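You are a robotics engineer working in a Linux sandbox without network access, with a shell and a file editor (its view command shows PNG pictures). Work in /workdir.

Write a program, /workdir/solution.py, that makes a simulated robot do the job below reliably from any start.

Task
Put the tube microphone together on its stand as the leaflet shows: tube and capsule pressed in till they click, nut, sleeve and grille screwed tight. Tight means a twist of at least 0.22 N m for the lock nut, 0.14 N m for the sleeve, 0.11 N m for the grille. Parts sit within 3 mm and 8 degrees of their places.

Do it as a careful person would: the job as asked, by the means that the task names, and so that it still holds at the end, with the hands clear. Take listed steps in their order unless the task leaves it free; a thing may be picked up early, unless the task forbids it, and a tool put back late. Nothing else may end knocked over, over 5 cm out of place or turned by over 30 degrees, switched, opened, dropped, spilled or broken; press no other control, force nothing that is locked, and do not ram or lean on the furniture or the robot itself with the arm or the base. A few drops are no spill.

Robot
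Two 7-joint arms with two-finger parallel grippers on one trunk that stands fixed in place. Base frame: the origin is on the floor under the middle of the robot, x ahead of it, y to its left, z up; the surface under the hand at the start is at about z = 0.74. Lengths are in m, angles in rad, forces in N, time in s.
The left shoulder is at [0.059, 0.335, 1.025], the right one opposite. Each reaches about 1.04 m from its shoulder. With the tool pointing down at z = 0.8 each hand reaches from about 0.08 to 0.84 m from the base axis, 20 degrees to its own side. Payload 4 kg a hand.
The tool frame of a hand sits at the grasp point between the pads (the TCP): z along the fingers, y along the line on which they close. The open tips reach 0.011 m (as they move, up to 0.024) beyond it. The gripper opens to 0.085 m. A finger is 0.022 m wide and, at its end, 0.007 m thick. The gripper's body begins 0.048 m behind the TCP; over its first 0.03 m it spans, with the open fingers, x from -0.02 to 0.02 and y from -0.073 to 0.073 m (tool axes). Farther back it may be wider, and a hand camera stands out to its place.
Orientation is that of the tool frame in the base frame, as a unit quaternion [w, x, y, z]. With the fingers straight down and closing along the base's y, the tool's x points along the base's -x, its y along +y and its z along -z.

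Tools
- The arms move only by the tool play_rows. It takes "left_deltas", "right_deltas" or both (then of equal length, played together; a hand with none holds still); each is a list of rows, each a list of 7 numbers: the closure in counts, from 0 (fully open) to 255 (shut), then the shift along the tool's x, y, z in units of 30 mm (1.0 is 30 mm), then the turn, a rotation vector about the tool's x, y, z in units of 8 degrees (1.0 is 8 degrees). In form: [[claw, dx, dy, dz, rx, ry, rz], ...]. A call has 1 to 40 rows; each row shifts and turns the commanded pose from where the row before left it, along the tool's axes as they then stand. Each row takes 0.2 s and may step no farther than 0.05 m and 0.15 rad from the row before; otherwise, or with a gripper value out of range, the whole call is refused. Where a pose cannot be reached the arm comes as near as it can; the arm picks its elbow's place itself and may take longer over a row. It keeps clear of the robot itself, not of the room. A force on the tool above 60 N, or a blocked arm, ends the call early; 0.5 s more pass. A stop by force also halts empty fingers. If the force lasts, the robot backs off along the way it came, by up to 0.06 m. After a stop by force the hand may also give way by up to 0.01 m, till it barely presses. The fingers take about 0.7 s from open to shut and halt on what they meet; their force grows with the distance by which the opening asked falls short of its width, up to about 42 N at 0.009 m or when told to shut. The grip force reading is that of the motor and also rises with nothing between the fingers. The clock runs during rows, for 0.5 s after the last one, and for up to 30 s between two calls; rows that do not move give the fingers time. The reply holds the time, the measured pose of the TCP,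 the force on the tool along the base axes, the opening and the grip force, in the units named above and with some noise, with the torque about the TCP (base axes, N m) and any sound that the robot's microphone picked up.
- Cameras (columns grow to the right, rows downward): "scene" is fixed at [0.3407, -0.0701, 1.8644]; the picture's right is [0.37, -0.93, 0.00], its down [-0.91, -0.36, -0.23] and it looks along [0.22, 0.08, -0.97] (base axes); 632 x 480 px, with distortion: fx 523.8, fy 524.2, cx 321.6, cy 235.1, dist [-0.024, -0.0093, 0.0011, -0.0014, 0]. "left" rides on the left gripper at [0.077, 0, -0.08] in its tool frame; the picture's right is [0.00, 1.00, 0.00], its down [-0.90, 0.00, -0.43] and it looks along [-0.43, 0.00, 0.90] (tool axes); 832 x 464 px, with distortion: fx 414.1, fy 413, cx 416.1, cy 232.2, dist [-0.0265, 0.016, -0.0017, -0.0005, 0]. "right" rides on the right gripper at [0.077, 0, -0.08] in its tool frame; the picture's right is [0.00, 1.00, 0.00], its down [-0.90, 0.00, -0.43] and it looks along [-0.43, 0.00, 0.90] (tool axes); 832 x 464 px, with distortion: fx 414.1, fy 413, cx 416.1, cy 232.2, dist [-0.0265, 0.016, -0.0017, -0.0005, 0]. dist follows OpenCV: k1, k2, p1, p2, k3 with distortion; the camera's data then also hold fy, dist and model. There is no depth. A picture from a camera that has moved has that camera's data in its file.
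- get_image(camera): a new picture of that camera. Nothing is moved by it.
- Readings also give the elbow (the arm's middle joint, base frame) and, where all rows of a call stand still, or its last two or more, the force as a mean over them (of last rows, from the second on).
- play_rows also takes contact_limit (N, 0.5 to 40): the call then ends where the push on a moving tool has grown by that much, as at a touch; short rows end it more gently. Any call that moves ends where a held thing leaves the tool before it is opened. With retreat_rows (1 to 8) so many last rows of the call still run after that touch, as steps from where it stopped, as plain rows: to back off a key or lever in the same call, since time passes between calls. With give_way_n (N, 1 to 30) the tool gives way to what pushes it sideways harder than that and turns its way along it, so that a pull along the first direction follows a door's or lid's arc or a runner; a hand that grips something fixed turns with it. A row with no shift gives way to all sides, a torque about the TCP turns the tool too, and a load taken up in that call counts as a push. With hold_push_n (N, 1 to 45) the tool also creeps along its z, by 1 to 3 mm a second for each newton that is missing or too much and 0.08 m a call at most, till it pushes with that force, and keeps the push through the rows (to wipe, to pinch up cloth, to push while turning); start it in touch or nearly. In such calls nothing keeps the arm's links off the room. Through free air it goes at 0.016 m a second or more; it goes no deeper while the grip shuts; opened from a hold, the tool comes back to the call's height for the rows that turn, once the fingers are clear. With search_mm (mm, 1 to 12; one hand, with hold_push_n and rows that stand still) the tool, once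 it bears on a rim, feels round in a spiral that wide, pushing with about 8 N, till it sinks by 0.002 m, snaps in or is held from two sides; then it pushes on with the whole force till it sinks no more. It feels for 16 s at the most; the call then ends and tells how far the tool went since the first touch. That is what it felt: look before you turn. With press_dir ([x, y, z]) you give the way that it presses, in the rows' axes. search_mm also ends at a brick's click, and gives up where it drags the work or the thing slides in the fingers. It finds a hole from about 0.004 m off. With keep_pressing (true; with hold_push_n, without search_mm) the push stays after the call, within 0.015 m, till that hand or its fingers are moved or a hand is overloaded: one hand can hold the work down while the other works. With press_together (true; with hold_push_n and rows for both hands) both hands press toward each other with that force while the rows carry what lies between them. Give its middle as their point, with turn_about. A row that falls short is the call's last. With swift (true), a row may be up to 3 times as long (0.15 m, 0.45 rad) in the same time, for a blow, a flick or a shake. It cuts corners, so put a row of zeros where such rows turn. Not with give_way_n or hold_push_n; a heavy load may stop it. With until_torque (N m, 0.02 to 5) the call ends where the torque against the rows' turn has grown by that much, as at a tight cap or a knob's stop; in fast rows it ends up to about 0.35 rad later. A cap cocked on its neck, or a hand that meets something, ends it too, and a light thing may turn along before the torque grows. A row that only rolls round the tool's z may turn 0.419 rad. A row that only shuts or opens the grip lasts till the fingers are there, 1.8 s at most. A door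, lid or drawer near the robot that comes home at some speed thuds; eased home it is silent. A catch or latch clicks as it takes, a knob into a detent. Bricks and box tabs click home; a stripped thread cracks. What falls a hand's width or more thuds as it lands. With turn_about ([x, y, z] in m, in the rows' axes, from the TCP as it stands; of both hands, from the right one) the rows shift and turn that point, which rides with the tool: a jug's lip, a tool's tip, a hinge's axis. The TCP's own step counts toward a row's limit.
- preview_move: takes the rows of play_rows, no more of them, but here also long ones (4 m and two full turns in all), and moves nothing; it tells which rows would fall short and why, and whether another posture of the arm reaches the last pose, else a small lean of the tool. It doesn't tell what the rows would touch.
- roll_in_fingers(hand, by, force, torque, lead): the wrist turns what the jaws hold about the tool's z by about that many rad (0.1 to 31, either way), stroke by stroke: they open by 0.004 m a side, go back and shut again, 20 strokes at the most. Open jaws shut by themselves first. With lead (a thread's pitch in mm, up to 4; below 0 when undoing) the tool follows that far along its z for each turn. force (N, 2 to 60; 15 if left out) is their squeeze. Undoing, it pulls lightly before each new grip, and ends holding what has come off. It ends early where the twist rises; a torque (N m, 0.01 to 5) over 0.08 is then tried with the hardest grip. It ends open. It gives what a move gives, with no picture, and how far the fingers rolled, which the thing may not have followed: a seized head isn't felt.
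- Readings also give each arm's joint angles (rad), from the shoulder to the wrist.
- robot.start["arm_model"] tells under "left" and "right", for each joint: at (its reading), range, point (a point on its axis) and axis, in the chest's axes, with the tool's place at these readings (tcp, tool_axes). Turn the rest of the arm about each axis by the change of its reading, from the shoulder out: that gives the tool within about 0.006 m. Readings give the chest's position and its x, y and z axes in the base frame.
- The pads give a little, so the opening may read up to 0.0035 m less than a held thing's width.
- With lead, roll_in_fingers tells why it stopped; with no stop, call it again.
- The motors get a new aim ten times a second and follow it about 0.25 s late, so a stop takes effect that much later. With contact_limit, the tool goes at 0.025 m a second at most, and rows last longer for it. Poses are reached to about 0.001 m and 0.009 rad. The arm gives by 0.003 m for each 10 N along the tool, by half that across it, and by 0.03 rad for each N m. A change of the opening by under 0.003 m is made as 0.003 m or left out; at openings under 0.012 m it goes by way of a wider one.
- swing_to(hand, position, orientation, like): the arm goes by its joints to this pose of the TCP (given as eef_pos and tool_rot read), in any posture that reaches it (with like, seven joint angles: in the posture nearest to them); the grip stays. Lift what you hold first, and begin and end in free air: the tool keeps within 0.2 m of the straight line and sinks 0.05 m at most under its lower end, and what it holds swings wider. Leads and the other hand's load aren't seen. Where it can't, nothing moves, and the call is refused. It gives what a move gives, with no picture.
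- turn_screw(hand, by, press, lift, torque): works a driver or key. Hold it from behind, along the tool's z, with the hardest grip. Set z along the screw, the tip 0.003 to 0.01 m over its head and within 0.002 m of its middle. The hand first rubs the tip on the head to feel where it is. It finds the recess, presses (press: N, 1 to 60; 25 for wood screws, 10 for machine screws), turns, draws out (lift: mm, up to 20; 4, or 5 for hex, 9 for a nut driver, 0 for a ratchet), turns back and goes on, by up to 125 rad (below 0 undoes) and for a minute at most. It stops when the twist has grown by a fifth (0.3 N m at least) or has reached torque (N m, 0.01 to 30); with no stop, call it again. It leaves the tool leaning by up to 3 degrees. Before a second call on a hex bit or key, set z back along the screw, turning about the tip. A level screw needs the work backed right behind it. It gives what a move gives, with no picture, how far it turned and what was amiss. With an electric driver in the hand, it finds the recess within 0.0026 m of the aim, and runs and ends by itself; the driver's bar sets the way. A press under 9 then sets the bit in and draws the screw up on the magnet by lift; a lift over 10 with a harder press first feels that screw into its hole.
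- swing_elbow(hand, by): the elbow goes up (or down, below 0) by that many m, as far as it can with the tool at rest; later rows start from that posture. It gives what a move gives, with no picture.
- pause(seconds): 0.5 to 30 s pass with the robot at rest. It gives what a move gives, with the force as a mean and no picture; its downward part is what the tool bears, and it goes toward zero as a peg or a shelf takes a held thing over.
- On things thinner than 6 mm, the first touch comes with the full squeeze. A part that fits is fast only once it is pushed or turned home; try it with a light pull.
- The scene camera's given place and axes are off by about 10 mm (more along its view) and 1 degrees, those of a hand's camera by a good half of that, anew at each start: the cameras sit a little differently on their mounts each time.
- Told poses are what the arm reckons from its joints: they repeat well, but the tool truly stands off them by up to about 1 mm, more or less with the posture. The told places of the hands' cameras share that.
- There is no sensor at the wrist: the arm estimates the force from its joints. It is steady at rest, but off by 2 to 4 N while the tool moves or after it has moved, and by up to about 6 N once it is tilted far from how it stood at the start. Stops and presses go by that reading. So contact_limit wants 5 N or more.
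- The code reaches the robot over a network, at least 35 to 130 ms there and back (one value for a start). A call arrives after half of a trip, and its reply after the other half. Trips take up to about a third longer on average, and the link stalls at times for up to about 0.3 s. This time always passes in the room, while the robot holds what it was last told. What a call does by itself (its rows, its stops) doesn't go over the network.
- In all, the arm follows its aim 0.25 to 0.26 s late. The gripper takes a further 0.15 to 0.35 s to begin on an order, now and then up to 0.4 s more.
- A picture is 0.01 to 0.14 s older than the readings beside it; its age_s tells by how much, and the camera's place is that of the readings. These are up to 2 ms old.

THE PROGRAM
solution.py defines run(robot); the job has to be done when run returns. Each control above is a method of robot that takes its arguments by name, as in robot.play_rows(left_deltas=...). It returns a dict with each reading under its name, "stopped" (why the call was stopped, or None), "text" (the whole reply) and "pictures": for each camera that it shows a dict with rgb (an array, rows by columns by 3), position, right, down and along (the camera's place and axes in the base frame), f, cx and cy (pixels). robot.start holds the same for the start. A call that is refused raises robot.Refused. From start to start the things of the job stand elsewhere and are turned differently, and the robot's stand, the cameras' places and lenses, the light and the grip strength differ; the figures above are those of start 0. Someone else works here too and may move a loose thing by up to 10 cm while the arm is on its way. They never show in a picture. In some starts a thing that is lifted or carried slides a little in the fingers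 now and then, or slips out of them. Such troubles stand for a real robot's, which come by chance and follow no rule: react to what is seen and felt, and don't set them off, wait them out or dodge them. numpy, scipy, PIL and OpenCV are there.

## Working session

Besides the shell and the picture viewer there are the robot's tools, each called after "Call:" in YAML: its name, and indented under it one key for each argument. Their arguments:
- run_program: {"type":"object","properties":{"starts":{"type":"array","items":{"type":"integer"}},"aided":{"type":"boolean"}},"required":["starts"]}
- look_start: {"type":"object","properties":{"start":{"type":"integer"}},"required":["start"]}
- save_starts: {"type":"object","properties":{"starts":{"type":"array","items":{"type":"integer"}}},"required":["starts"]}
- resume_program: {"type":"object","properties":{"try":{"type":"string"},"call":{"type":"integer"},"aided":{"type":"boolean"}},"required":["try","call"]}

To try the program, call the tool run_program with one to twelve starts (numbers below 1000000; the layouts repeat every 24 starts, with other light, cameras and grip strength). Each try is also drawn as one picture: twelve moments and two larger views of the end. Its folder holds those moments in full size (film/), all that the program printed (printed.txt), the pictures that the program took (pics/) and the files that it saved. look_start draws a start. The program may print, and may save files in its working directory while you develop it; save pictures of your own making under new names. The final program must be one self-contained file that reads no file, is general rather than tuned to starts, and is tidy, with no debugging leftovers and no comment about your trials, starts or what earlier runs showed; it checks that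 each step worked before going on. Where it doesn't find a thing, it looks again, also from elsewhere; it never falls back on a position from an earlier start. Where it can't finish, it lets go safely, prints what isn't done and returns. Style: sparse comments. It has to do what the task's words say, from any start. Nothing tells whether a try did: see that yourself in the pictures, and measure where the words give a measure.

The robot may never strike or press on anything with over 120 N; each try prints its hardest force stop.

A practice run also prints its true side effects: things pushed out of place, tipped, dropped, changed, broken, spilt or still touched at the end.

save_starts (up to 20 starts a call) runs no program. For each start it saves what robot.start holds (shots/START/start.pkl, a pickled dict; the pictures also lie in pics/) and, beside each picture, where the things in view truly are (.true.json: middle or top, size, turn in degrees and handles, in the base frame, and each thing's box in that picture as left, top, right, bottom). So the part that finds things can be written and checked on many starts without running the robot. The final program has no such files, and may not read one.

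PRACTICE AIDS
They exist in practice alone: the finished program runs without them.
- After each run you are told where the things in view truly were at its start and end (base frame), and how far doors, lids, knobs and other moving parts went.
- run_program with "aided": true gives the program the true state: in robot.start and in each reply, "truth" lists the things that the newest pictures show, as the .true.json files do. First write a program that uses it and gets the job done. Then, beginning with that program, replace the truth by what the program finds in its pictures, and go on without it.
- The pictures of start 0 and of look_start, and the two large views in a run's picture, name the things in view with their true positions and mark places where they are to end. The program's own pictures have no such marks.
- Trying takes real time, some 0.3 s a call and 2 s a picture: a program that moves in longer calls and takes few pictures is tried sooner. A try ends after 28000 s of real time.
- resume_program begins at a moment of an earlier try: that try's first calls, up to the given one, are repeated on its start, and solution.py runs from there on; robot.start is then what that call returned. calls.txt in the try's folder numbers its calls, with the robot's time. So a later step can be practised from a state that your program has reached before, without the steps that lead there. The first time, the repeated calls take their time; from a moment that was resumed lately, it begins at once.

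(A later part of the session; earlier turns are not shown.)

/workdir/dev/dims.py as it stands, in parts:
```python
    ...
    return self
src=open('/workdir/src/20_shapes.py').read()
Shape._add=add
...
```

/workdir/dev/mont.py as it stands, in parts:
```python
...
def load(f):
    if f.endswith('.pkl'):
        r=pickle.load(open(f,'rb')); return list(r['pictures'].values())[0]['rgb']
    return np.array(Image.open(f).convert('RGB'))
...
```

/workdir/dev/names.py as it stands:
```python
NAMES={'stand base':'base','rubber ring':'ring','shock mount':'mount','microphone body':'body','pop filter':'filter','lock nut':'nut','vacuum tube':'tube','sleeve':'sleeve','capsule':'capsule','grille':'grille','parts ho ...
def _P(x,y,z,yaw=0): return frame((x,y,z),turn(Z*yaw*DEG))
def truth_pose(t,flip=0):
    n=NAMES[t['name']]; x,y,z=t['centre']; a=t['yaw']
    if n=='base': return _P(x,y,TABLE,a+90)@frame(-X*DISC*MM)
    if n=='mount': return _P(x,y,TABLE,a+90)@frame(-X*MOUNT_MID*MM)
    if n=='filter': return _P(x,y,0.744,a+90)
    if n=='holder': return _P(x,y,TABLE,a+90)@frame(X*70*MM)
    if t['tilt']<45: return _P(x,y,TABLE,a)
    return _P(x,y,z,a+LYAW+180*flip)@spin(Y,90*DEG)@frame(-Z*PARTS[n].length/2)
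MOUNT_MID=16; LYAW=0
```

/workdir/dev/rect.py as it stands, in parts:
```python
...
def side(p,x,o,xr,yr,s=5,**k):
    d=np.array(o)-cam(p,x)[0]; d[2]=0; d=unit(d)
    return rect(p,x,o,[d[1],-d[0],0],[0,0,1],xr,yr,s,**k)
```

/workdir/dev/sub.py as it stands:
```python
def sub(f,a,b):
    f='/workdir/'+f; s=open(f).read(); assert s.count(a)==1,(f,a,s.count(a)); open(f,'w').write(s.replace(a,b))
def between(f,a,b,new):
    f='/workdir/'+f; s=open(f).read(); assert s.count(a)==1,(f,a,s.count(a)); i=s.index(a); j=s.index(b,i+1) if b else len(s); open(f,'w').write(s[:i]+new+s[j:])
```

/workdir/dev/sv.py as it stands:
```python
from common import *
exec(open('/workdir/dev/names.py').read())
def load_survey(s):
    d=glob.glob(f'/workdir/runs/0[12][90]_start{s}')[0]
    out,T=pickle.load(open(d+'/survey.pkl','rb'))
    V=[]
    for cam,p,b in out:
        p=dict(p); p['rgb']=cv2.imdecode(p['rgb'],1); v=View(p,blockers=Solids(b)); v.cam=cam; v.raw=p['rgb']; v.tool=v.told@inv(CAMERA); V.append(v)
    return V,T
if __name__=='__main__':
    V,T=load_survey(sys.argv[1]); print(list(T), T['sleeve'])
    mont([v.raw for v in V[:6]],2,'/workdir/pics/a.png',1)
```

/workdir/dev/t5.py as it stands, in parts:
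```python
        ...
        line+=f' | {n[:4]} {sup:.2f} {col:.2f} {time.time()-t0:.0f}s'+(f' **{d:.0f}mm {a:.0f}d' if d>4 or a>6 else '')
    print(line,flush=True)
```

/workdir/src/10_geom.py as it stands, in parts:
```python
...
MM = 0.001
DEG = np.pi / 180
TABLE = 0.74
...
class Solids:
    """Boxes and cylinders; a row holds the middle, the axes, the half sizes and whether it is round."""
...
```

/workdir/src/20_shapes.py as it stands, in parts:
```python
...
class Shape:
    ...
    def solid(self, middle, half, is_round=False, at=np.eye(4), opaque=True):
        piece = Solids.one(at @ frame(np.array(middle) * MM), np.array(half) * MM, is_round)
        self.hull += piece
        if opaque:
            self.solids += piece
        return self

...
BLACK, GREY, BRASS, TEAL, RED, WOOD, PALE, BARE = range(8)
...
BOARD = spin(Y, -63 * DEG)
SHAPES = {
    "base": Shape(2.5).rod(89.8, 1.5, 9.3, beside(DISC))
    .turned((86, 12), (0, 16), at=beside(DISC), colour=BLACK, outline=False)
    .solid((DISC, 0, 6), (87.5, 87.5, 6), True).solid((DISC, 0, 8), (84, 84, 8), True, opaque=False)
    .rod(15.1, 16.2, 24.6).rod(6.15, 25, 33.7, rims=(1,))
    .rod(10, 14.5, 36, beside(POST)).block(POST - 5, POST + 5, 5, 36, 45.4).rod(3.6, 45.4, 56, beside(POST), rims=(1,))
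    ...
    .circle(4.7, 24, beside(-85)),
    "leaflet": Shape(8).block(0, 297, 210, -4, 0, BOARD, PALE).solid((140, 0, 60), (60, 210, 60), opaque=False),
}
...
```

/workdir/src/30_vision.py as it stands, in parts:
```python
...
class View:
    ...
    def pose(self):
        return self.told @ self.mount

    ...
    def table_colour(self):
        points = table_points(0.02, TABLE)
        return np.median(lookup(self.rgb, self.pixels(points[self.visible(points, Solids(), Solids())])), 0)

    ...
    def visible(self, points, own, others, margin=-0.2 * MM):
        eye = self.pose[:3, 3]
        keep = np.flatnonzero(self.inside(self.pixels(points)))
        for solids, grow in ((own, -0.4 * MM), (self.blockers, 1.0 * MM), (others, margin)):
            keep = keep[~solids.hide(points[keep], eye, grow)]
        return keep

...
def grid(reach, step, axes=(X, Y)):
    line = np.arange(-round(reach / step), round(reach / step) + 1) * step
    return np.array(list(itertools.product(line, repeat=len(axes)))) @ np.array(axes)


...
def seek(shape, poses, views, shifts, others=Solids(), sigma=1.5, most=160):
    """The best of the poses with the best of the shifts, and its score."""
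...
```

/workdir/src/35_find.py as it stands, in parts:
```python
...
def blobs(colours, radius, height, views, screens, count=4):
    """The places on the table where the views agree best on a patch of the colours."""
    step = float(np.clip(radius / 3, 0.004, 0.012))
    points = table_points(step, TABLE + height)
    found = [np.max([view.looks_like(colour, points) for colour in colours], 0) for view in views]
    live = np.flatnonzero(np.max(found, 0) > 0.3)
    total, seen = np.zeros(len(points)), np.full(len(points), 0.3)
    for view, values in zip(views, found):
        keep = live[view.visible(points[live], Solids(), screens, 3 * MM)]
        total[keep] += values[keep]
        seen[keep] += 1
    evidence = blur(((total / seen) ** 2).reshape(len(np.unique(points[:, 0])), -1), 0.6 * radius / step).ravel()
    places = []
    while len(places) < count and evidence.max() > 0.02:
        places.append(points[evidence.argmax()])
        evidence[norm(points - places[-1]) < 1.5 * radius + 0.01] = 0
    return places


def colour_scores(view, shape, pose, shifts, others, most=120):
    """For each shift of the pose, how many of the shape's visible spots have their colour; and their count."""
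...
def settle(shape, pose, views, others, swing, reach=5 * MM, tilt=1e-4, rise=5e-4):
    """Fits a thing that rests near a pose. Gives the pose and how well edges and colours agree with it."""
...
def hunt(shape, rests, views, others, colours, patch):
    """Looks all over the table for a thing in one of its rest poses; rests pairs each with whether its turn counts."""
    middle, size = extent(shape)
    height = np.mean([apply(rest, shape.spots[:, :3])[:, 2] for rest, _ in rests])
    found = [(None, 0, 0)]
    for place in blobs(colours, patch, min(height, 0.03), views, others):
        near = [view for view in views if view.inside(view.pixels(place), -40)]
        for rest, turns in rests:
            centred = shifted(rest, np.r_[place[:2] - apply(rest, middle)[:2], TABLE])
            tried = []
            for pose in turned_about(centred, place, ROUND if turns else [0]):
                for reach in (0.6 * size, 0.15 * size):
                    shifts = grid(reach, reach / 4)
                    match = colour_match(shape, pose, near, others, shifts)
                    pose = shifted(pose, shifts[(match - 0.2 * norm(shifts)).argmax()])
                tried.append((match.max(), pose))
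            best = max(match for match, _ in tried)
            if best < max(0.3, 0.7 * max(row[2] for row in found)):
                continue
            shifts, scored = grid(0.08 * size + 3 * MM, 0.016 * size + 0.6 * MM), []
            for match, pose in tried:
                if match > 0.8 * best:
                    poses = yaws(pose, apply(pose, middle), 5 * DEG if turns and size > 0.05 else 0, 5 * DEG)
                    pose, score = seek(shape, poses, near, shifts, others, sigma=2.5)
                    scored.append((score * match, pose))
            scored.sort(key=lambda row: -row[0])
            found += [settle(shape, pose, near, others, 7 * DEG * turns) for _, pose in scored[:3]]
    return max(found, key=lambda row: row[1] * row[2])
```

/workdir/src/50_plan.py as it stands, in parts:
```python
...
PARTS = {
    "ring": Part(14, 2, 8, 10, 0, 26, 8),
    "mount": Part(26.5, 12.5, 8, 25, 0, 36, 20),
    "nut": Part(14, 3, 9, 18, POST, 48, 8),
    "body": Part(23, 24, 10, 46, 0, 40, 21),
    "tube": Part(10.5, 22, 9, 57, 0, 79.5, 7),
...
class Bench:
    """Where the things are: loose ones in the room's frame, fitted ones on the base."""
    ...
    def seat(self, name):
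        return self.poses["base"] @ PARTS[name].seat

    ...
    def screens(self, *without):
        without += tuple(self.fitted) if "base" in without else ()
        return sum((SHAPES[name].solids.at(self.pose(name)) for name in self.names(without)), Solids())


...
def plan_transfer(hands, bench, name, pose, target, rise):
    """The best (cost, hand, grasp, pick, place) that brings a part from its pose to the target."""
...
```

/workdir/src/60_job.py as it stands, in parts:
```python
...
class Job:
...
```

View /workdir/pics/a.png

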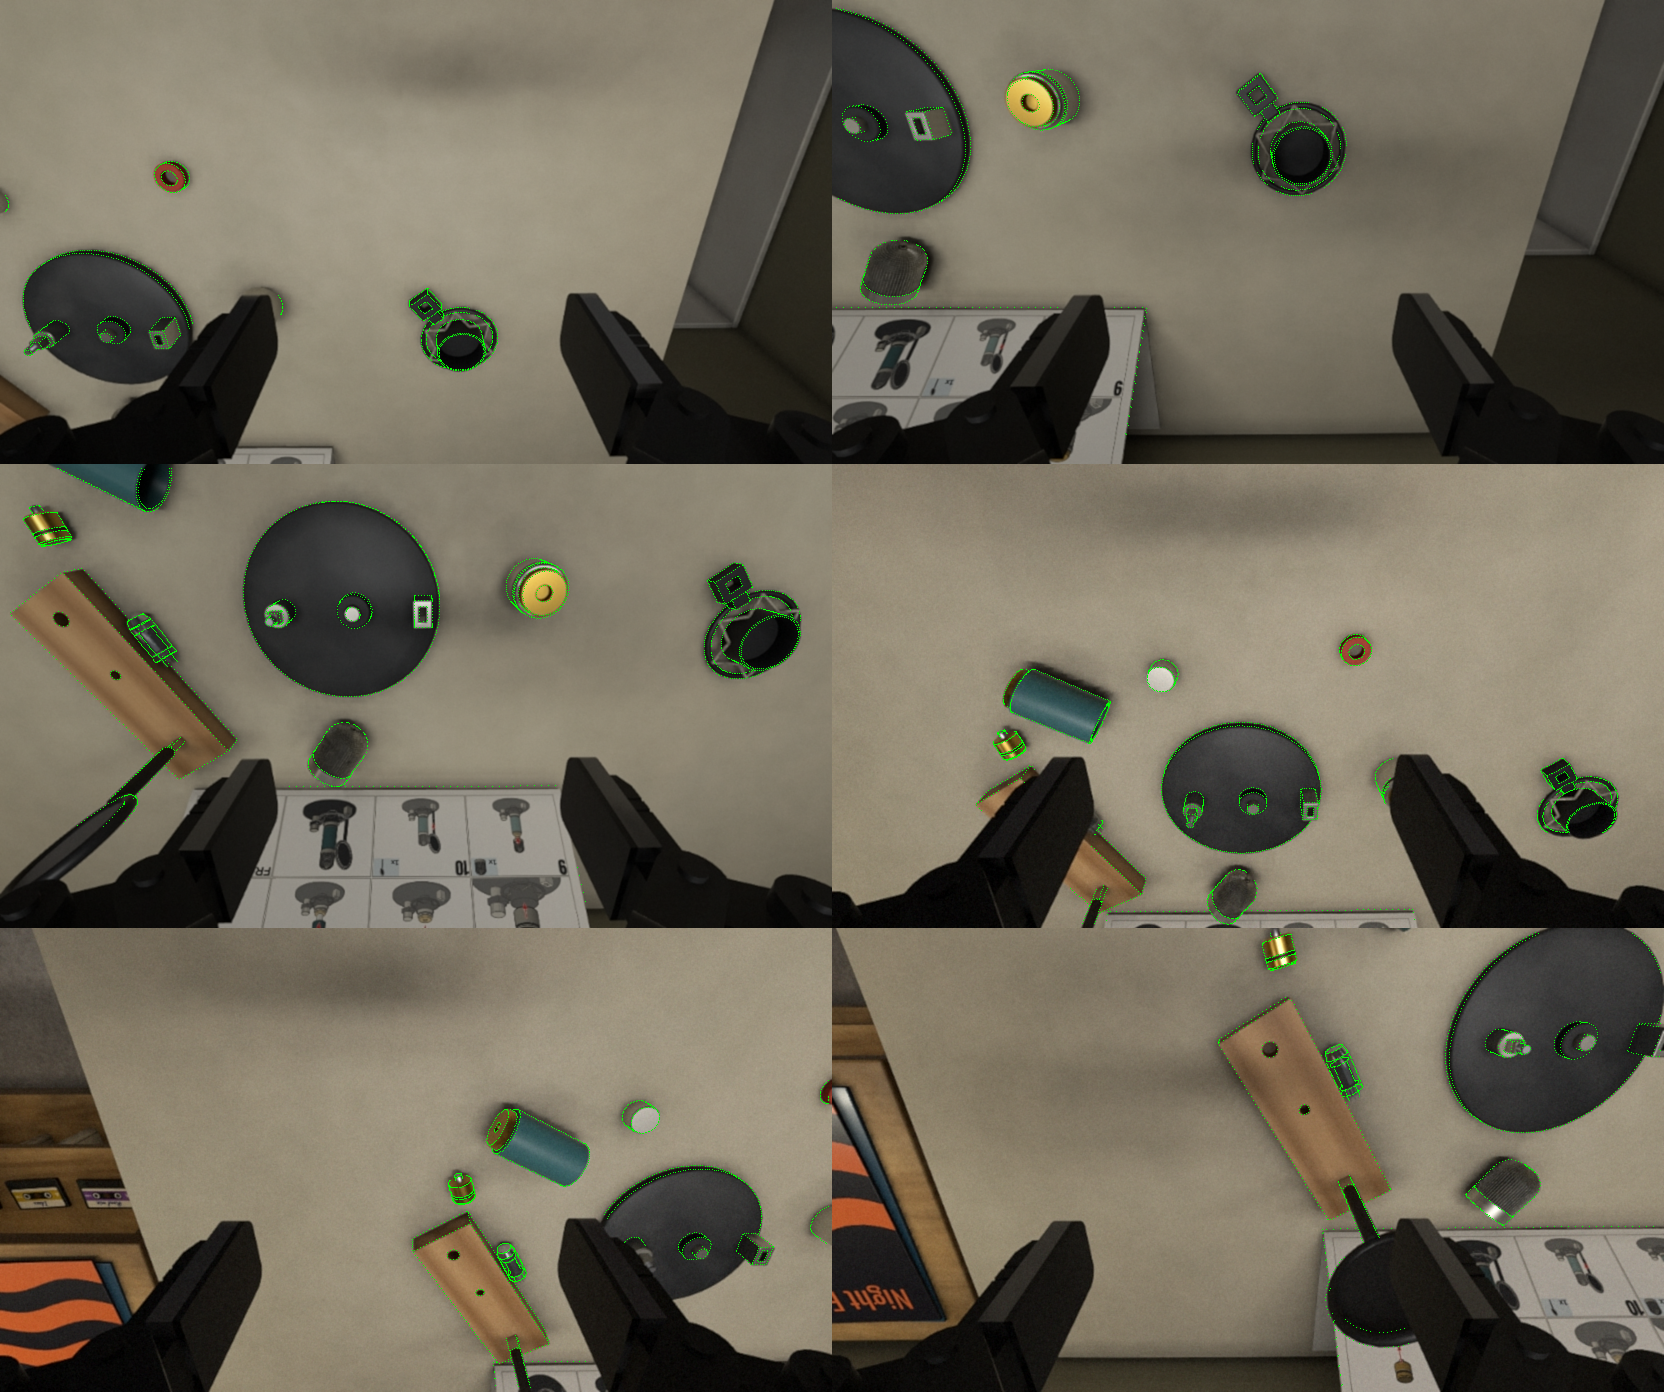

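```bash
cd /workdir && python3 - <<'E'
import sys; sys.path.insert(0,'dev')
from sub import *
sub('src/35_find.py','''        keep = live[view.visible(points[live], Solids(), screens, 3 * MM)]
''','''        eye = view.pose[:3, 3]
        behind = eye + (points[live] - eye) * (eye[2] - TABLE) / (eye[2] - TABLE - height)
        keep = live[view.visible(behind, Solids(), screens, 3 * MM)]
''')
sub('src/35_find.py','''            shifts, scored = grid(0.08 * size + 3 * MM, 0.016 * size + 0.6 * MM), []
''','''            step, scored = 0.02 * size + 0.5 * MM, []
''')
sub('src/35_find.py','''seek(shape, poses, near, shifts, others, sigma=2.5)''','''seek(shape, poses, near, grid((12 if size > 0.2 else 6) * step, step), others, 1.5 + 10 * size)''')
sub('src/35_find.py','''            scored.sort(key=lambda row: -row[0])
''','''            scored.sort(key=lambda row: -row[0])
''')
E
cd dev; export OMP_NUM_THREADS=1; python3 t5.py 100 102 104 106 108 110 112 114 116 118 120 122 > /tmp/a.txt & python3 t5.py 101 103 105 107 109 111 113 115 117 119 121 123 > /tmp/b.txt; wait; cat /tmp/a.txt /tmp/b.txt
```

```text
100 | base 0.53 0.93 7s | hold 0.48 0.96 3s | leaf 0.50 0.86 4s | slee 0.30 0.87 5s | ring 0.40 0.87 0s | moun 0.31 0.86 8s | body 0.31 0.89 0s | gril 0.31 0.95 3s | caps 0.23 0.84 2s | tube 0.18 0.91 4s | nut 0.35 0.98 1s
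102 | base 0.44 0.97 11s | hold 0.66 0.96 2s | leaf 0.52 0.94 3s **5mm 0d | slee 0.50 0.87 2s | ring 0.64 0.89 0s | moun 0.41 0.89 6s | body 0.37 0.86 0s | gril 0.41 0.97 3s | caps 0.31 0.74 2s | tube 0.23 0.89 4s | nut 0.40 0.97 0s
104 | base 0.47 0.94 6s | hold 0.50 0.95 4s | leaf 0.53 0.88 4s **4mm 0d | slee 0.36 0.88 5s | ring 0.64 0.88 0s | moun 0.45 0.92 8s | body 0.33 0.84 0s | gril 0.40 0.97 3s | caps 0.29 0.78 1s | tube 0.26 0.88 4s | nut 0.34 0.82 1s
106 | base 0.47 0.96 12s | hold 0.59 0.95 4s | leaf 0.47 0.92 5s | slee 0.47 0.91 4s | ring 0.55 0.83 0s | moun 0.42 0.90 7s | body 0.35 0.91 0s | gril 0.48 0.97 2s | caps 0.29 0.80 3s | tube 0.21 0.87 4s | nut 0.36 0.97 1s
108 | base 0.40 0.96 8s | hold 0.44 0.89 3s | leaf 0.56 0.94 3s **5mm 0d | slee 0.29 0.87 2s **4mm 180d | ring 0.48 0.87 0s | moun 0.33 0.89 7s | body 0.28 0.86 0s | gril 0.46 0.96 3s | caps 0.29 0.86 2s | tube 0.17 0.90 5s | nut 0.28 0.98 1s
110 | base 0.36 0.96 9s | hold 0.42 0.94 4s | leaf 0.54 0.92 4s | slee 0.36 0.85 3s | ring 0.41 0.85 0s | moun 0.38 0.93 9s | body 0.38 0.84 0s | gril 0.33 0.95 3s **373mm 81d | caps 0.25 0.83 2s | tube 0.16 0.88 8s | nut 0.32 0.77 1s
112 | base 0.47 0.93 5s | hold 0.44 0.95 4s | leaf 0.60 0.90 5s **5mm 0d | slee 0.41 0.83 3s | ring 0.63 0.85 0s | moun 0.39 0.89 5s | body 0.38 0.89 0s | gril 0.38 0.91 3s | caps 0.25 0.77 2s | tube 0.14 0.94 5s **2mm 179d | nut 0.37 0.98 1s
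114 | base 0.54 0.94 4s | hold 0.65 0.96 3s | leaf 0.52 0.91 4s | slee 0.44 0.90 4s | ring 0.64 0.93 0s | moun 0.41 0.92 7s | body 0.38 0.91 0s | gril 0.52 0.97 2s | caps 0.36 0.88 3s | tube 0.30 0.93 3s | nut 0.09 0.95 0s **772mm 0d
116 | base 0.48 0.92 5s | hold 0.56 0.96 3s | leaf 0.69 0.89 3s **4mm 0d | slee 0.43 0.88 4s | ring 0.59 0.89 0s | moun 0.41 0.90 7s | body 0.43 0.88 0s | gril 0.46 0.97 2s | caps 0.30 0.83 2s | tube 0.23 0.89 3s | nut 0.34 0.97 0s
118 | base 0.38 0.98 10s | hold 0.47 0.96 3s | leaf 0.52 0.94 3s **5mm 0d | slee 0.39 0.89 1s | ring 0.52 0.89 0s | moun 0.33 0.90 6s | body 0.44 0.90 0s | gril 0.36 0.97 2s **495mm 45d | caps 0.27 0.78 2s | tube 0.20 0.89 5s | nut 0.27 0.77 0s
120 | base 0.32 0.96 5s **4mm 0d | hold 0.30 0.91 3s | leaf 0.57 0.91 3s **5mm 0d | slee 0.34 0.94 2s | ring 0.51 0.89 0s | moun 0.37 0.91 9s | body 0.34 0.86 0s | gril 0.23 0.95 3s | caps 0.20 0.81 2s | tube 0.16 0.85 4s | nut 0.27 0.88 1s
122 | base 0.47 0.91 5s | hold 0.49 0.92 4s | leaf 0.66 0.93 6s | slee 0.40 0.86 5s | ring 0.61 0.89 0s | moun 0.48 0.90 8s | body 0.43 0.91 0s | gril 0.50 0.96 2s | caps 0.27 0.78 1s | tube 0.19 0.90 5s | nut 0.38 0.91 1s
101 | base 0.37 0.98 13s | hold 0.46 0.96 4s | leaf 0.54 0.90 4s | slee 0.41 0.89 4s | ring 0.63 0.87 0s | moun 0.34 0.92 5s | body 0.34 0.79 0s | gril 0.34 0.94 3s | caps 0.24 0.75 1s | tube 0.16 0.91 5s **2mm 179d | nut 0.33 0.80 1s
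103 | base 0.46 0.94 8s | hold 0.51 0.96 3s | leaf 0.51 0.92 3s | slee 0.46 0.91 2s | ring 0.68 0.89 0s | moun 0.37 0.93 6s | body 0.38 0.83 0s | gril 0.42 0.96 3s | caps 0.29 0.76 2s | tube 0.14 0.96 4s | nut 0.35 0.97 0s
105 | base 0.45 0.95 7s | hold 0.48 0.95 4s | leaf 0.54 0.91 4s | slee 0.37 0.91 5s | ring 0.65 0.87 0s | moun 0.38 0.89 8s | body 0.39 0.79 0s | gril 0.45 0.93 2s | caps 0.27 0.78 1s | tube 0.16 0.91 4s | nut 0.26 0.98 0s
107 | base 0.38 0.93 12s | hold 0.39 0.95 4s | leaf 0.53 0.91 5s | slee 0.33 0.86 4s | ring 0.65 0.88 0s | moun 0.37 0.90 6s | body 0.42 0.86 0s | gril 0.33 0.97 3s | caps 0.13 0.74 1s | tube 0.15 0.87 4s | nut 0.49 0.94 1s
109 | base 0.36 0.96 12s | hold 0.50 0.96 3s | leaf 0.53 0.95 3s **4mm 0d | slee 0.46 0.92 3s | ring 0.50 0.84 0s | moun 0.29 0.89 8s | body 0.31 0.84 0s | gril 0.29 0.95 3s | caps 0.29 0.74 1s | tube 0.21 0.86 4s | nut 0.09 0.92 0s **412mm 0d
111 | base 0.55 0.96 5s | hold 0.55 0.94 4s | leaf 0.64 0.88 5s | slee 0.51 0.89 2s | ring 0.68 0.87 0s | moun 0.39 0.90 4s | body 0.37 0.90 0s | gril 0.49 0.94 3s | caps 0.27 0.78 3s | tube 0.22 0.91 6s | nut 0.37 0.84 1s
113 | base 0.46 0.93 7s | hold 0.37 0.94 4s | leaf 0.36 0.87 4s **9mm 1d | slee 0.27 0.88 5s | ring 0.40 0.85 0s | moun 0.27 0.89 7s | body 0.31 0.91 0s | gril 0.41 0.97 2s | caps 0.25 0.78 2s | tube 0.21 0.96 6s **380mm 178d | nut 0.30 0.98 0s
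115 | base 0.35 0.95 12s | hold 0.41 0.93 3s | leaf 0.51 0.89 5s **5mm 0d | slee 0.49 0.90 3s | ring 0.51 0.93 0s | moun 0.39 0.91 7s | body 0.30 0.91 0s | gril 0.44 0.97 2s | caps 0.26 0.81 1s | tube 0.24 0.87 4s | nut 0.34 0.79 0s
117 | base 0.49 0.94 4s | hold 0.54 0.95 3s | leaf 0.51 0.91 3s **5mm 0d | slee 0.39 0.93 4s | ring 0.60 0.89 0s | moun 0.46 0.94 8s | body 0.38 0.88 0s | gril 0.40 0.97 3s | caps 0.25 0.81 1s | tube 0.21 0.84 4s | nut 0.07 0.93 0s **387mm 0d
119 | base 0.41 0.92 8s | hold 0.45 0.93 3s | leaf 0.51 0.93 4s | slee 0.49 0.92 2s | ring 0.66 0.92 0s | moun 0.40 0.90 6s | body 0.39 0.91 0s | gril 0.40 0.93 2s | caps 0.34 0.75 1s | tube 0.19 0.87 4s | nut 0.32 0.98 0s
121 | base 0.37 0.94 7s | hold 0.49 0.95 3s | leaf 0.49 0.89 4s **4mm 1d | slee 0.47 0.91 4s | ring 0.56 0.91 0s | moun 0.42 0.90 8s | body 0.40 0.83 0s | gril 0.39 0.89 3s **607mm 161d | caps 0.34 0.79 3s | tube 0.17 0.91 6s | nut 0.34 0.89 0s
123 | base 0.36 0.95 10s | hold 0.50 0.94 5s | leaf 0.60 0.90 4s **5mm 0d | slee 0.47 0.92 2s | ring 0.47 0.90 0s | moun 0.39 0.93 6s | body 0.32 0.80 0s | gril 0.44 0.98 3s | caps 0.34 0.76 3s | tube 0.20 0.89 5s | nut 0.30 0.97 1s
```

```bash
cd /workdir/dev && cat > t6.py <<'E'
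from sv import *
R=pickle.load(open('sv_truth.pkl','rb'))
for s,n,c,patch,h in ((110,'grille',GREY,.022,.023),(118,'grille',GREY,.022,.023),(121,'grille',GREY,.022,.023),(114,'nut',PALE,.012,.0177),(109,'nut',PALE,.012,.0177),(117,'nut',PALE,.012,.0177),(113,'tube',GREY,.012,.01)):
    V,T=load_survey(s); V=V[:6]; mounts,poses=R[s]; B=Bench()
    for v in V: v.mount=mounts[v.cam]; v.table=v.table_colour()
    B.poses={k:p for k,p in poses.items() if k not in ('nut',n)}
    print(s,n,np.round(blobs([c],patch,h,V,B.screens(),8),3)[:,:2].tolist(), poses[n][:2,3].round(3))
    p=poses[n]; print('   ',[ (round(float(a[0]/max(b,1)),2),b) for a,b in [colour_scores(v,SHAPES[n],p,np.zeros((1,3)),B.screens()) for v in V]], settle(SHAPES[n],p,V,B.screens(),0.1)[1:])
E
python3 t6.py
```

```text
110 grille [[0.761, -0.03], [0.996, 0.3], [0.952, 0.3], [0.908, 0.307], [0.996, -0.103], [0.725, 0.447], [0.681, 0.351], [0.703, 0.307]] [0.764 0.001]
    [(0.0, 0.0), (0.0, 0), (0.98, 131.0), (0.92, 151.0), (0.96, 155.7), (0.89, 173.0)] (np.float64(0.31683590798952344), np.float64(0.9230640621406426))
118 grille [[0.512, 0.175], [0.996, 0.322], [0.996, -0.081], [0.952, -0.089], [0.952, 0.322], [0.673, 0.432], [0.908, -0.089], [0.908, 0.329]] [0.534 0.194]
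    [(1.0, 140.0), (1.0, 3.1500000000000004), (0.99, 73.5), (0.97, 172.0), (0.97, 107.66666666666666), (0.0, 0.0)] (np.float64(0.31309679634843585), np.float64(0.9673042997204176))
121 grille [[0.519, -0.162], [0.996, 0.256], [0.637, 0.366], [0.747, 0.41], [0.739, 0.366], [0.365, 0.461], [0.952, 0.263], [0.475, -0.155]] [ 0.544 -0.172]
    [(0.0, 0.0), (0.0, 0.0), (0.93, 72.44999999999999), (0.96, 180.0), (0.96, 167.0), (0.0, 0.0)] (np.float64(0.3667861685481731), np.float64(0.9407984764701978))
114 nut [[0.942, 0.294], [0.946, -0.102], [0.918, -0.106], [0.898, 0.298], [0.494, 0.518], [0.87, 0.298], [0.89, -0.11], [0.842, 0.302]] [0.492 0.519]
    [(1.0, 51), (0.0, 0), (0.0, 0), (0.0, 0), (0.0, 0), (0.0, 0)] (np.float64(0.3678371666666514), np.float64(0.9454545454545454))
109 nut [[0.998, -0.106], [0.998, 0.298], [0.97, -0.106], [0.942, 0.302], [0.942, -0.11], [0.97, 0.298], [0.91, 0.302], [0.75, 0.23]] [0.753 0.229]
    [(0.16, 21), (0.95, 51), (0.98, 51), (0.26, 51), (0.0, 0), (0.53, 11)] (np.float64(0.2644769739597901), np.float64(0.6411764621734619))
117 nut [[0.99, 0.286], [0.962, 0.29], [0.93, 0.29], [0.902, 0.29], [0.666, 0.498], [0.874, 0.294], [0.494, -0.102], [0.846, 0.298]] [0.666 0.5  ]
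    [(0.92, 51), (1.0, 51), (0.94, 51), (0.19, 51), (0.0, 0), (0.0, 0)] (np.float64(0.36453748723873836), np.float64(0.7417798042297363))
113 tube [[0.638, 0.102], [0.55, 0.31], [0.998, 0.294], [0.998, -0.106], [0.958, 0.298], [0.97, -0.106], [0.93, 0.298], [0.942, -0.11]] [0.614 0.101]
    [(0.81, 87), (0.85, 97), (0.86, 86), (0.91, 82), (0.89, 75), (0.89, 86)] (np.float64(0.16816441276830105), np.float64(0.8674252065514688))
```

```bash
cd /workdir && python3 - <<'E'
import sys; sys.path.insert(0,'dev')
from sub import *
sub('src/20_shapes.py','''.solid((140, 0, 60), (60, 210, 60), opaque=False),''','''.solid((148.5, 0, -86), (148.5, 210, 86), at=BOARD),''')
sub('src/35_find.py','''screens, 3 * MM)]''','''screens, 5 * MM)]''')
E
cd dev; sed -i 's/^    print(line,flush=True)/    print(line,flush=True); pickle.dump(B.poses,open(f"found_{s}.pkl","wb"))/' t5.py
export OMP_NUM_THREADS=1; python3 t5.py 100 102 104 106 108 110 112 114 116 118 120 122 > /tmp/a.txt & python3 t5.py 101 103 105 107 109 111 113 115 117 119 121 123 > /tmp/b.txt; wait; cat /tmp/a.txt /tmp/b.txt | python3 -c "
import sys
for l in sys.stdin: p=l.strip().split('|'); print(p[0],[x for x in p if '**' in x and 'leaf' not in x or 'NONE' in x])"; grep -n -A12 "== nut" ../runs/015_start18/log.txt | cut -c1-200 | head -5; grep -E "lowered|searched|pressed|rolled|seen|==" ../runs/015_start18/log.txt | cut -c1-190
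```

```text
100  []
102  []
104  []
106  []
108  [' slee 0.29 0.87 3s **4mm 180d ']
110  []
112  [' tube 0.14 0.94 4s **2mm 179d ']
114  []
116  []
118  []
120  [' base 0.32 0.96 5s **4mm 0d ']
122  [' tube 0.14 0.94 3s **2mm 178d ']
101  []
103  []
105  []
107  []
109  []
111  []
113  []
115  []
117  []
119  []
121  []
123  []
  == tube 4.32 right 90
  gripped [-33.   -0.1  16.4] z=[1.    0.004 0.001] hx=-147.6 | seen [-33.2  -0.   15.9] z=[1.    0.004 0.001] hx=-140.7 0.13
  lowered [-0.5 -0.1 80.8] z=[0.004 0.005 1.   ] hx=-104.9 [0.2 1.6 0.7] ['stopped in row 10 (right hand): the force on the tool changed by as much as was asked; the']
  pressed 10 [-0.5 -0.2 80.9] z=[0.007 0.009 1.   ] hx=-105.0 [0.1 2.  1.9] ['stopped in row 9 (right hand): the force on the tool changed by as much as was asked; the ']
  pressed 15 [-0.3 -0.1 80.8] z=[0.002 0.005 1.   ] hx=-105.0 [-0.1  1.6  2.5] ['stopped in row 12 (right hand): the force on the tool changed by as much as was asked; the']
  pressed 20 [-0.3  0.1 79.4] z=[0.004 0.01  1.   ] hx=-104.9 [ 0.5 -0.7  2. ] ['heard: snap', 'stopped in row 15 (right hand): the force on the tool changed by as much as was asked; the']
  pressed 25 [-0.1 -0.2 79.5] z=[0.007 0.018 1.   ] hx=-104.7 [0.9 1.2 0.3] ['stopped in row 19 (right hand): the force on the tool changed by as much as was asked; the']
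  pressed 30 [-0.2 -0.7 79.5] z=[0.011 0.031 0.999] hx=-105.0 [0.5 0.8 1. ] ['stopped in row 22 (right hand): the force on the tool changed by as much as was asked; the']
  pressed 35 [-1.5 -2.4 79.1] z=[0.023 0.071 0.997] hx=-104.6 [-1.7  0.5  1.5] ['stopped in row 27 (right hand): the force on the tool changed by as much as was asked; the']
  seen tube [-0.4  0.4 79.6] z=[-0.004  0.006  1.   ] hx=-0.0 0.38
  == sleeve 0.72 left 75
  gripped [-50.9  -0.1  19.7] z=[ 0.966  0.003 -0.259] hx=0.0 | seen [-50.5  -0.   18.7] z=[ 0.966  0.002 -0.259] hx=0.0 0.39
  lowered [-0.8 -0.9 80.3] z=[-0.     0.001  1.   ] hx=75.1 [-0.8  3.   3.3] ['stopped in row 36 (left hand): the force on the tool changed by as much as was asked; the ']
  seen sleeve [-0.6  0.8 79.8] z=[0.001 0.003 1.   ] hx=0.0 0.5
#213 roll_in_fingers left by=20 force=20 torque=0.2 lead=1.25 t=605.7 pos=[0.495, 0.1484, 0.9057] F=[-0.1, -1.4, -1.4] T=[0.19, 0.0, 0.02] w=0.068 g=0.1 | ['fingers rolled: 13.788', 'strokes
  rolled 13.788 5 None 0.9054844318093658
#215 roll_in_fingers left by=20 force=20 torque=0.2 lead=1.25 t=667.5 pos=[0.495, 0.1494, 0.906] F=[0.9, -0.3, -0.6] T=[-0.01, 0.2, 0.09] w=0.068 g=0.0 | ['fingers rolled: 12.566', 'strokes:
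  rolled 12.566 5 None 0.9057844318093659
#217 roll_in_fingers left by=20 force=20 torque=0.2 lead=1.25 t=728.9 pos=[0.4962, 0.1508, 0.9072] F=[-1.5, -0.5, -0.4] T=[0.14, -0.2, 0.04] w=0.068 g=0.1 | ['fingers rolled: 12.566', 'strok
  rolled 12.566 5 None 0.9069844318093658
#219 roll_in_fingers left by=20 force=20 torque=0.2 lead=1.25 t=790.2 pos=[0.4965, 0.1507, 0.9113] F=[-0.2, 0.1, -1.6] T=[-0.01, -0.01, 0.02] w=0.0684 g=0.1 | ['fingers rolled: 12.566', 'str
  rolled 12.566 5 None 0.9110844318093658
#221 roll_in_fingers left by=20 force=20 torque=0.2 lead=1.25 t=852.0 pos=[0.4964, 0.1518, 0.9134] F=[0.5, -0.1, -0.8] T=[0.0, 0.04, 0.05] w=0.0672 g=0.1 | ['fingers rolled: 12.566', 'stroke
  rolled 12.566 5 None 0.9131844318093658
#223 roll_in_fingers left by=20 force=20 torque=0.2 lead=1.25 t=914.6 pos=[0.4958, 0.1498, 0.9196] F=[0.4, -0.1, -0.2] T=[0.07, 0.03, 0.09] w=0.0676 g=0.1 | ['fingers rolled: 12.392', 'strok
  rolled 12.392 5 None 0.9193844318093658
  seen sleeve [ 0.9  0.  77.1] z=[-0.002  0.005  1.   ] hx=-0.0 0.33
  == capsule 1.15 left 75
  gripped [-21.1  -0.   22.8] z=[ 0.966  0.001 -0.259] hx=0.0 | seen [-24.9  -0.   26.5] z=[ 0.966  0.001 -0.259] hx=0.0 0.36
  lowered [ -0.2   0.6 158.7] z=[-0.001 -0.009  1.   ] hx=75.0 [0.6 3.4 1.5] ['stopped in row 10 (left hand): the force on the tool changed by as much as was asked; the ']
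  pressed 10 [ -0.3   0.4 158.6] z=[-0.    -0.004  1.   ] hx=74.8 [1.  3.8 1.4] ['stopped in row 7 (left hand): the force on the tool changed by as much as was asked; the c']
  pressed 15 [ -0.2   0.1 158.6] z=[-0.    -0.002  1.   ] hx=74.7 [0.1 2.  1.1] ['stopped in row 10 (left hand): the force on the tool changed by as much as was asked; the ']
  pressed 20 [ -0.5   0.6 158.7] z=[ 0.003 -0.008  1.   ] hx=74.8 [1.7 2.6 0.3] ['stopped in row 12 (left hand): the force on the tool changed by as much as was asked; the ']
  pressed 25 [ -0.6   0.5 158.6] z=[ 0.005 -0.008  1.   ] hx=74.6 [0.1 2.8 1. ] ['stopped in row 14 (left hand): the force on the tool changed by as much as was asked; the ']
  pressed 30 [ -0.9   0.2 158.5] z=[ 0.007 -0.006  1.   ] hx=74.9 [0.6 2.5 2.3] ['stopped in row 19 (left hand): the force on the tool changed by as much as was asked; the ']
  pressed 35 [ -0.4   0.5 155.2] z=[ 0.001 -0.011  1.   ] hx=74.6 [1.4 2.9 1.8] ['stopped in row 23 (left hand): the force on the tool changed by as much as was asked; the ']
  seen capsule [  0.6  -0.1 157.5] z=[ 0.007 -0.002  1.   ] hx=0.0 0.05
  == grille 0.81 left 75
  gripped [-21.8   0.   11.9] z=[ 0.966 -0.003 -0.26 ] hx=-0.2 | seen [-21.2   0.   11.5] z=[ 0.966 -0.001 -0.26 ] hx=-0.3 0.37
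  lowered [  0.1   0.6 157.7] z=[0.002 0.004 1.   ] hx=75.2 [0.4 2.6 1.4] ['stopped in row 26 (left hand): the force on the tool changed by as much as was asked; the ']
  seen grille [  0.1   1.2 157.2] z=[0.004 0.012 1.   ] hx=0.0 0.52
#298 roll_in_fingers left by=20 force=20 torque=0.17 lead=1.25 t=1098.9 pos=[0.4937, 0.1476, 0.9439] F=[0.0, -1.2, -2.5] T=[0.16, -0.04, 0.05] w=0.0676 g=0.0 | ['fingers rolled: 13.788', 'st
  rolled 13.788 5 None 0.9436927022855047
#300 roll_in_fingers left by=20 force=20 torque=0.17 lead=1.25 t=1160.0 pos=[0.4941, 0.1466, 0.9438] F=[1.6, 0.4, -0.3] T=[-0.06, 0.27, -0.04] w=0.068 g=0.1 | ['fingers rolled: 12.566', 'str
  rolled 12.566 5 None 0.9435927022855047
#302 roll_in_fingers left by=20 force=20 torque=0.17 lead=1.25 t=1221.7 pos=[0.4948, 0.1466, 0.9437] F=[-0.3, -0.3, -0.2] T=[0.11, -0.09, -0.06] w=0.068 g=0.0 | ['fingers rolled: 12.566', 's
  rolled 12.566 5 None 0.9434927022855047
#304 roll_in_fingers left by=20 force=20 torque=0.17 lead=1.25 t=1283.0 pos=[0.4931, 0.146, 0.9456] F=[-0.4, -0.6, -1.3] T=[0.04, 0.02, 0.07] w=0.068 g=0.1 | ['fingers rolled: 12.566', 'stro
  rolled 12.566 5 None 0.9453927022855048
#306 roll_in_fingers left by=20 force=20 torque=0.17 lead=1.25 t=1344.4 pos=[0.4943, 0.1473, 0.9475] F=[-0.2, -1.5, -2.5] T=[0.13, -0.11, 0.1] w=0.068 g=0.1 | ['fingers rolled: 12.566', 'str
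  rolled 12.566 5 None 0.9472927022855048
#308 roll_in_fingers left by=20 force=20 torque=0.17 lead=1.25 t=1406.6 pos=[0.4935, 0.1474, 0.9491] F=[-0.1, 0.0, -0.9] T=[-0.05, -0.05, 0.08] w=0.068 g=0.1 | ['fingers rolled: 12.566', 'st
  rolled 12.566 5 None 0.9488927022855048
  seen grille [ -0.   -0.8 155.7] z=[0.007 0.009 1.   ] hx=0.0 0.33
  == filter 0.89 left 75
  gripped [-91.   -0.2  36.8] z=[ 0.966  0.002 -0.257] hx=-93.8 | seen [-89.3  -0.1  35.6] z=[ 0.966 -0.    -0.257] hx=-94.0 0.31
  lowered [-61.    0.   41.7] z=[-0.002 -0.004  1.   ] hx=-179.9 [0.4 2.5 0.4] ['stopped in row 4 (left hand): the force on the tool changed by as much as was asked; the c']
  searched 9 [-61.9  -2.7  19.6] z=[-0.013 -0.022  1.   ] hx=-179.7 [0.3 1.8 1.2] ['the left tool went since the first touch: [0.0018, 0.0042, -0.0221]', 'stopped in row 3 (left hand): it sa
  seen filter [-60.8  -0.   15. ] z=[-0.009 -0.016  1.   ] hx=0.9 0.41
```

```bash
cd /workdir && ls shots | head -30 | tr '\n' ' '; ls dev/found_* | wc -l; cat src/35_find.py | sed -n 1,200p | wc -l; cat > dev/t7.py <<'E'
from sv import *
class Mock:
    class Refused(Exception): pass
def mock(s):
    r=Mock(); r.start=pickle.load(open(f'/workdir/shots/{s%24}/start.pkl','rb')); return r
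if __name__=='__main__':
  for s in map(int,sys.argv[1:]):
    job=Job(mock(s)); B=job.bench; B.poses=pickle.load(open(f'found_{s}.pkl','rb')); line=f'{s} L{s%24}'; t0=time.time()
    for n in PARTS:
        plan=plan_transfer(job.hands,B,n,B.poses[n],B.seat(n),PARTS[n].sinks+0.04)
        line+=f' | {n[:4]} {plan[0]:.1f}'+(f' {plan[1].side[0]}{plan[2]/DEG:.0f} ({plan[3].cost:.1f}+{plan[4].cost:.1f})' if np.isfinite(plan[0]) and plan[0]>2.5 else '')
        B.poses.pop(n); B.fitted[n]=PARTS[n].seat
    print(line,f'{time.time()-t0:.0f}s',flush=True)
E
cd dev; export OMP_NUM_THREADS=1; python3 t7.py 100 102 104 106 108 110 112 114 116 118 120 122 > /tmp/a.txt & python3 t7.py 101 103 105 107 109 111 113 115 117 119 121 123 > /tmp/b.txt; wait; cat /tmp/a.txt /tmp/b.txt
```

```text
0 1 10 11 12 13 14 15 16 17 18 19 2 20 21 22 23 3 4 5 6 7 8 9 24
97
100 L4 | ring 1.0 | moun 0.6 | nut 0.9 | body 1.4 | tube 3.1 r90 (2.1+0.8) | slee 2.1 | caps 1.3 | gril 2.5 l105 (0.6+1.5) | filt 0.9 8s
102 L6 | ring 1.0 | moun 0.7 | nut 1.1 | body 1.3 | tube 0.6 | slee 0.8 | caps inf | gril 0.8 | filt 1.0 9s
104 L8 | ring 1.0 | moun 0.6 | nut 0.8 | body 1.3 | tube 0.7 | slee 0.9 | caps 1.2 | gril 1.4 | filt inf 9s
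106 L10 | ring 0.9 | moun 0.5 | nut 0.8 | body 1.2 | tube inf | slee 1.3 | caps 1.2 | gril 0.6 | filt 1.0 10s
108 L12 | ring 1.1 | moun 0.5 | nut 1.0 | body 1.4 | tube 0.6 | slee inf | caps 1.2 | gril 0.8 | filt 1.0 10s
110 L14 | ring 0.9 | moun 0.8 | nut 0.9 | body 1.3 | tube 2.8 r75 (2.5+0.3) | slee 1.9 | caps inf | gril 3.2 r-75 (2.7+0.5) | filt 1.0 8s
112 L16 | ring 1.2 | moun 0.8 | nut 0.9 | body 1.3 | tube inf | slee 0.9 | caps 1.2 | gril 1.1 | filt 1.3 9s
114 L18 | ring 0.9 | moun 0.6 | nut 0.8 | body 1.3 | tube 3.2 r90 (1.9+1.0) | slee 0.7 | caps 1.1 | gril 0.8 | filt 0.7 8s
116 L20 | ring 0.9 | moun 0.7 | nut 0.9 | body 1.3 | tube 0.8 | slee 1.1 | caps inf | gril 0.9 | filt 1.0 7s
118 L22 | ring 0.9 | moun 0.7 | nut 0.9 | body 1.2 | tube 2.6 l60 (2.1+0.3) | slee 0.8 | caps 1.8 | gril 0.7 | filt 0.9 8s
120 L0 | ring 0.9 | moun 0.7 | nut 1.0 | body 1.5 | tube 2.9 r75 (2.5+0.4) | slee 0.7 | caps 1.4 | gril 0.8 | filt 1.3 9s
122 L2 | ring 1.3 | moun 1.1 | nut 1.4 | body 1.8 | tube 2.3 | slee 3.4 r-90 (0.7+2.5) | caps 1.4 | gril 0.8 | filt 1.0 9s
101 L5 | ring 0.9 | moun 0.8 | nut 0.8 | body 1.3 | tube 0.7 | slee inf | caps 1.1 | gril 0.8 | filt inf 9s
103 L7 | ring 1.0 | moun 0.6 | nut 0.9 | body 1.3 | tube inf | slee 0.8 | caps 1.2 | gril 1.3 | filt 1.2 9s
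105 L9 | ring 0.9 | moun 0.5 | nut 0.8 | body 1.3 | tube 0.9 | slee 1.0 | caps 1.1 | gril 0.7 | filt 1.6 9s
107 L11 | ring 0.9 | moun 0.5 | nut 0.8 | body 1.3 | tube 0.8 | slee 1.0 | caps 2.8 r-75 (1.8+0.9) | gril 1.2 | filt 1.2 10s
109 L13 | ring 0.9 | moun 0.6 | nut 1.0 | body 1.4 | tube 0.7 | slee 0.9 | caps 1.1 | gril 0.9 | filt 0.9 10s
111 L15 | ring 1.1 | moun 0.7 | nut 1.1 | body 1.5 | tube 0.9 | slee 0.9 | caps 1.0 | gril 0.7 | filt 0.9 10s
113 L17 | ring 1.0 | moun 1.2 | nut 1.4 | body 1.9 | tube 2.0 | slee 2.8 l90 (1.8+0.8) | caps 1.2 | gril 1.2 | filt 1.5 9s
115 L19 | ring 1.0 | moun 0.6 | nut 0.9 | body 1.3 | tube 0.9 | slee 0.9 | caps 1.3 | gril 0.7 | filt 0.9 8s
117 L21 | ring 1.0 | moun 0.6 | nut 0.8 | body 1.3 | tube 0.6 | slee 0.8 | caps 1.0 | gril 2.4 | filt 1.9 8s
119 L23 | ring 1.0 | moun 0.5 | nut 0.9 | body 1.2 | tube inf | slee 0.7 | caps 1.1 | gril 0.9 | filt 0.9 9s
121 L1 | ring 1.0 | moun 1.1 | nut 0.9 | body 1.4 | tube 0.8 | slee 0.8 | caps inf | gril 0.7 | filt 3.0 r-60 (1.7+1.1) 9s
123 L3 | ring 1.4 | moun 1.4 | nut 1.4 | body 1.6 | tube 1.5 | slee 0.8 | caps 1.5 | gril 0.7 | filt 0.8 9s
```

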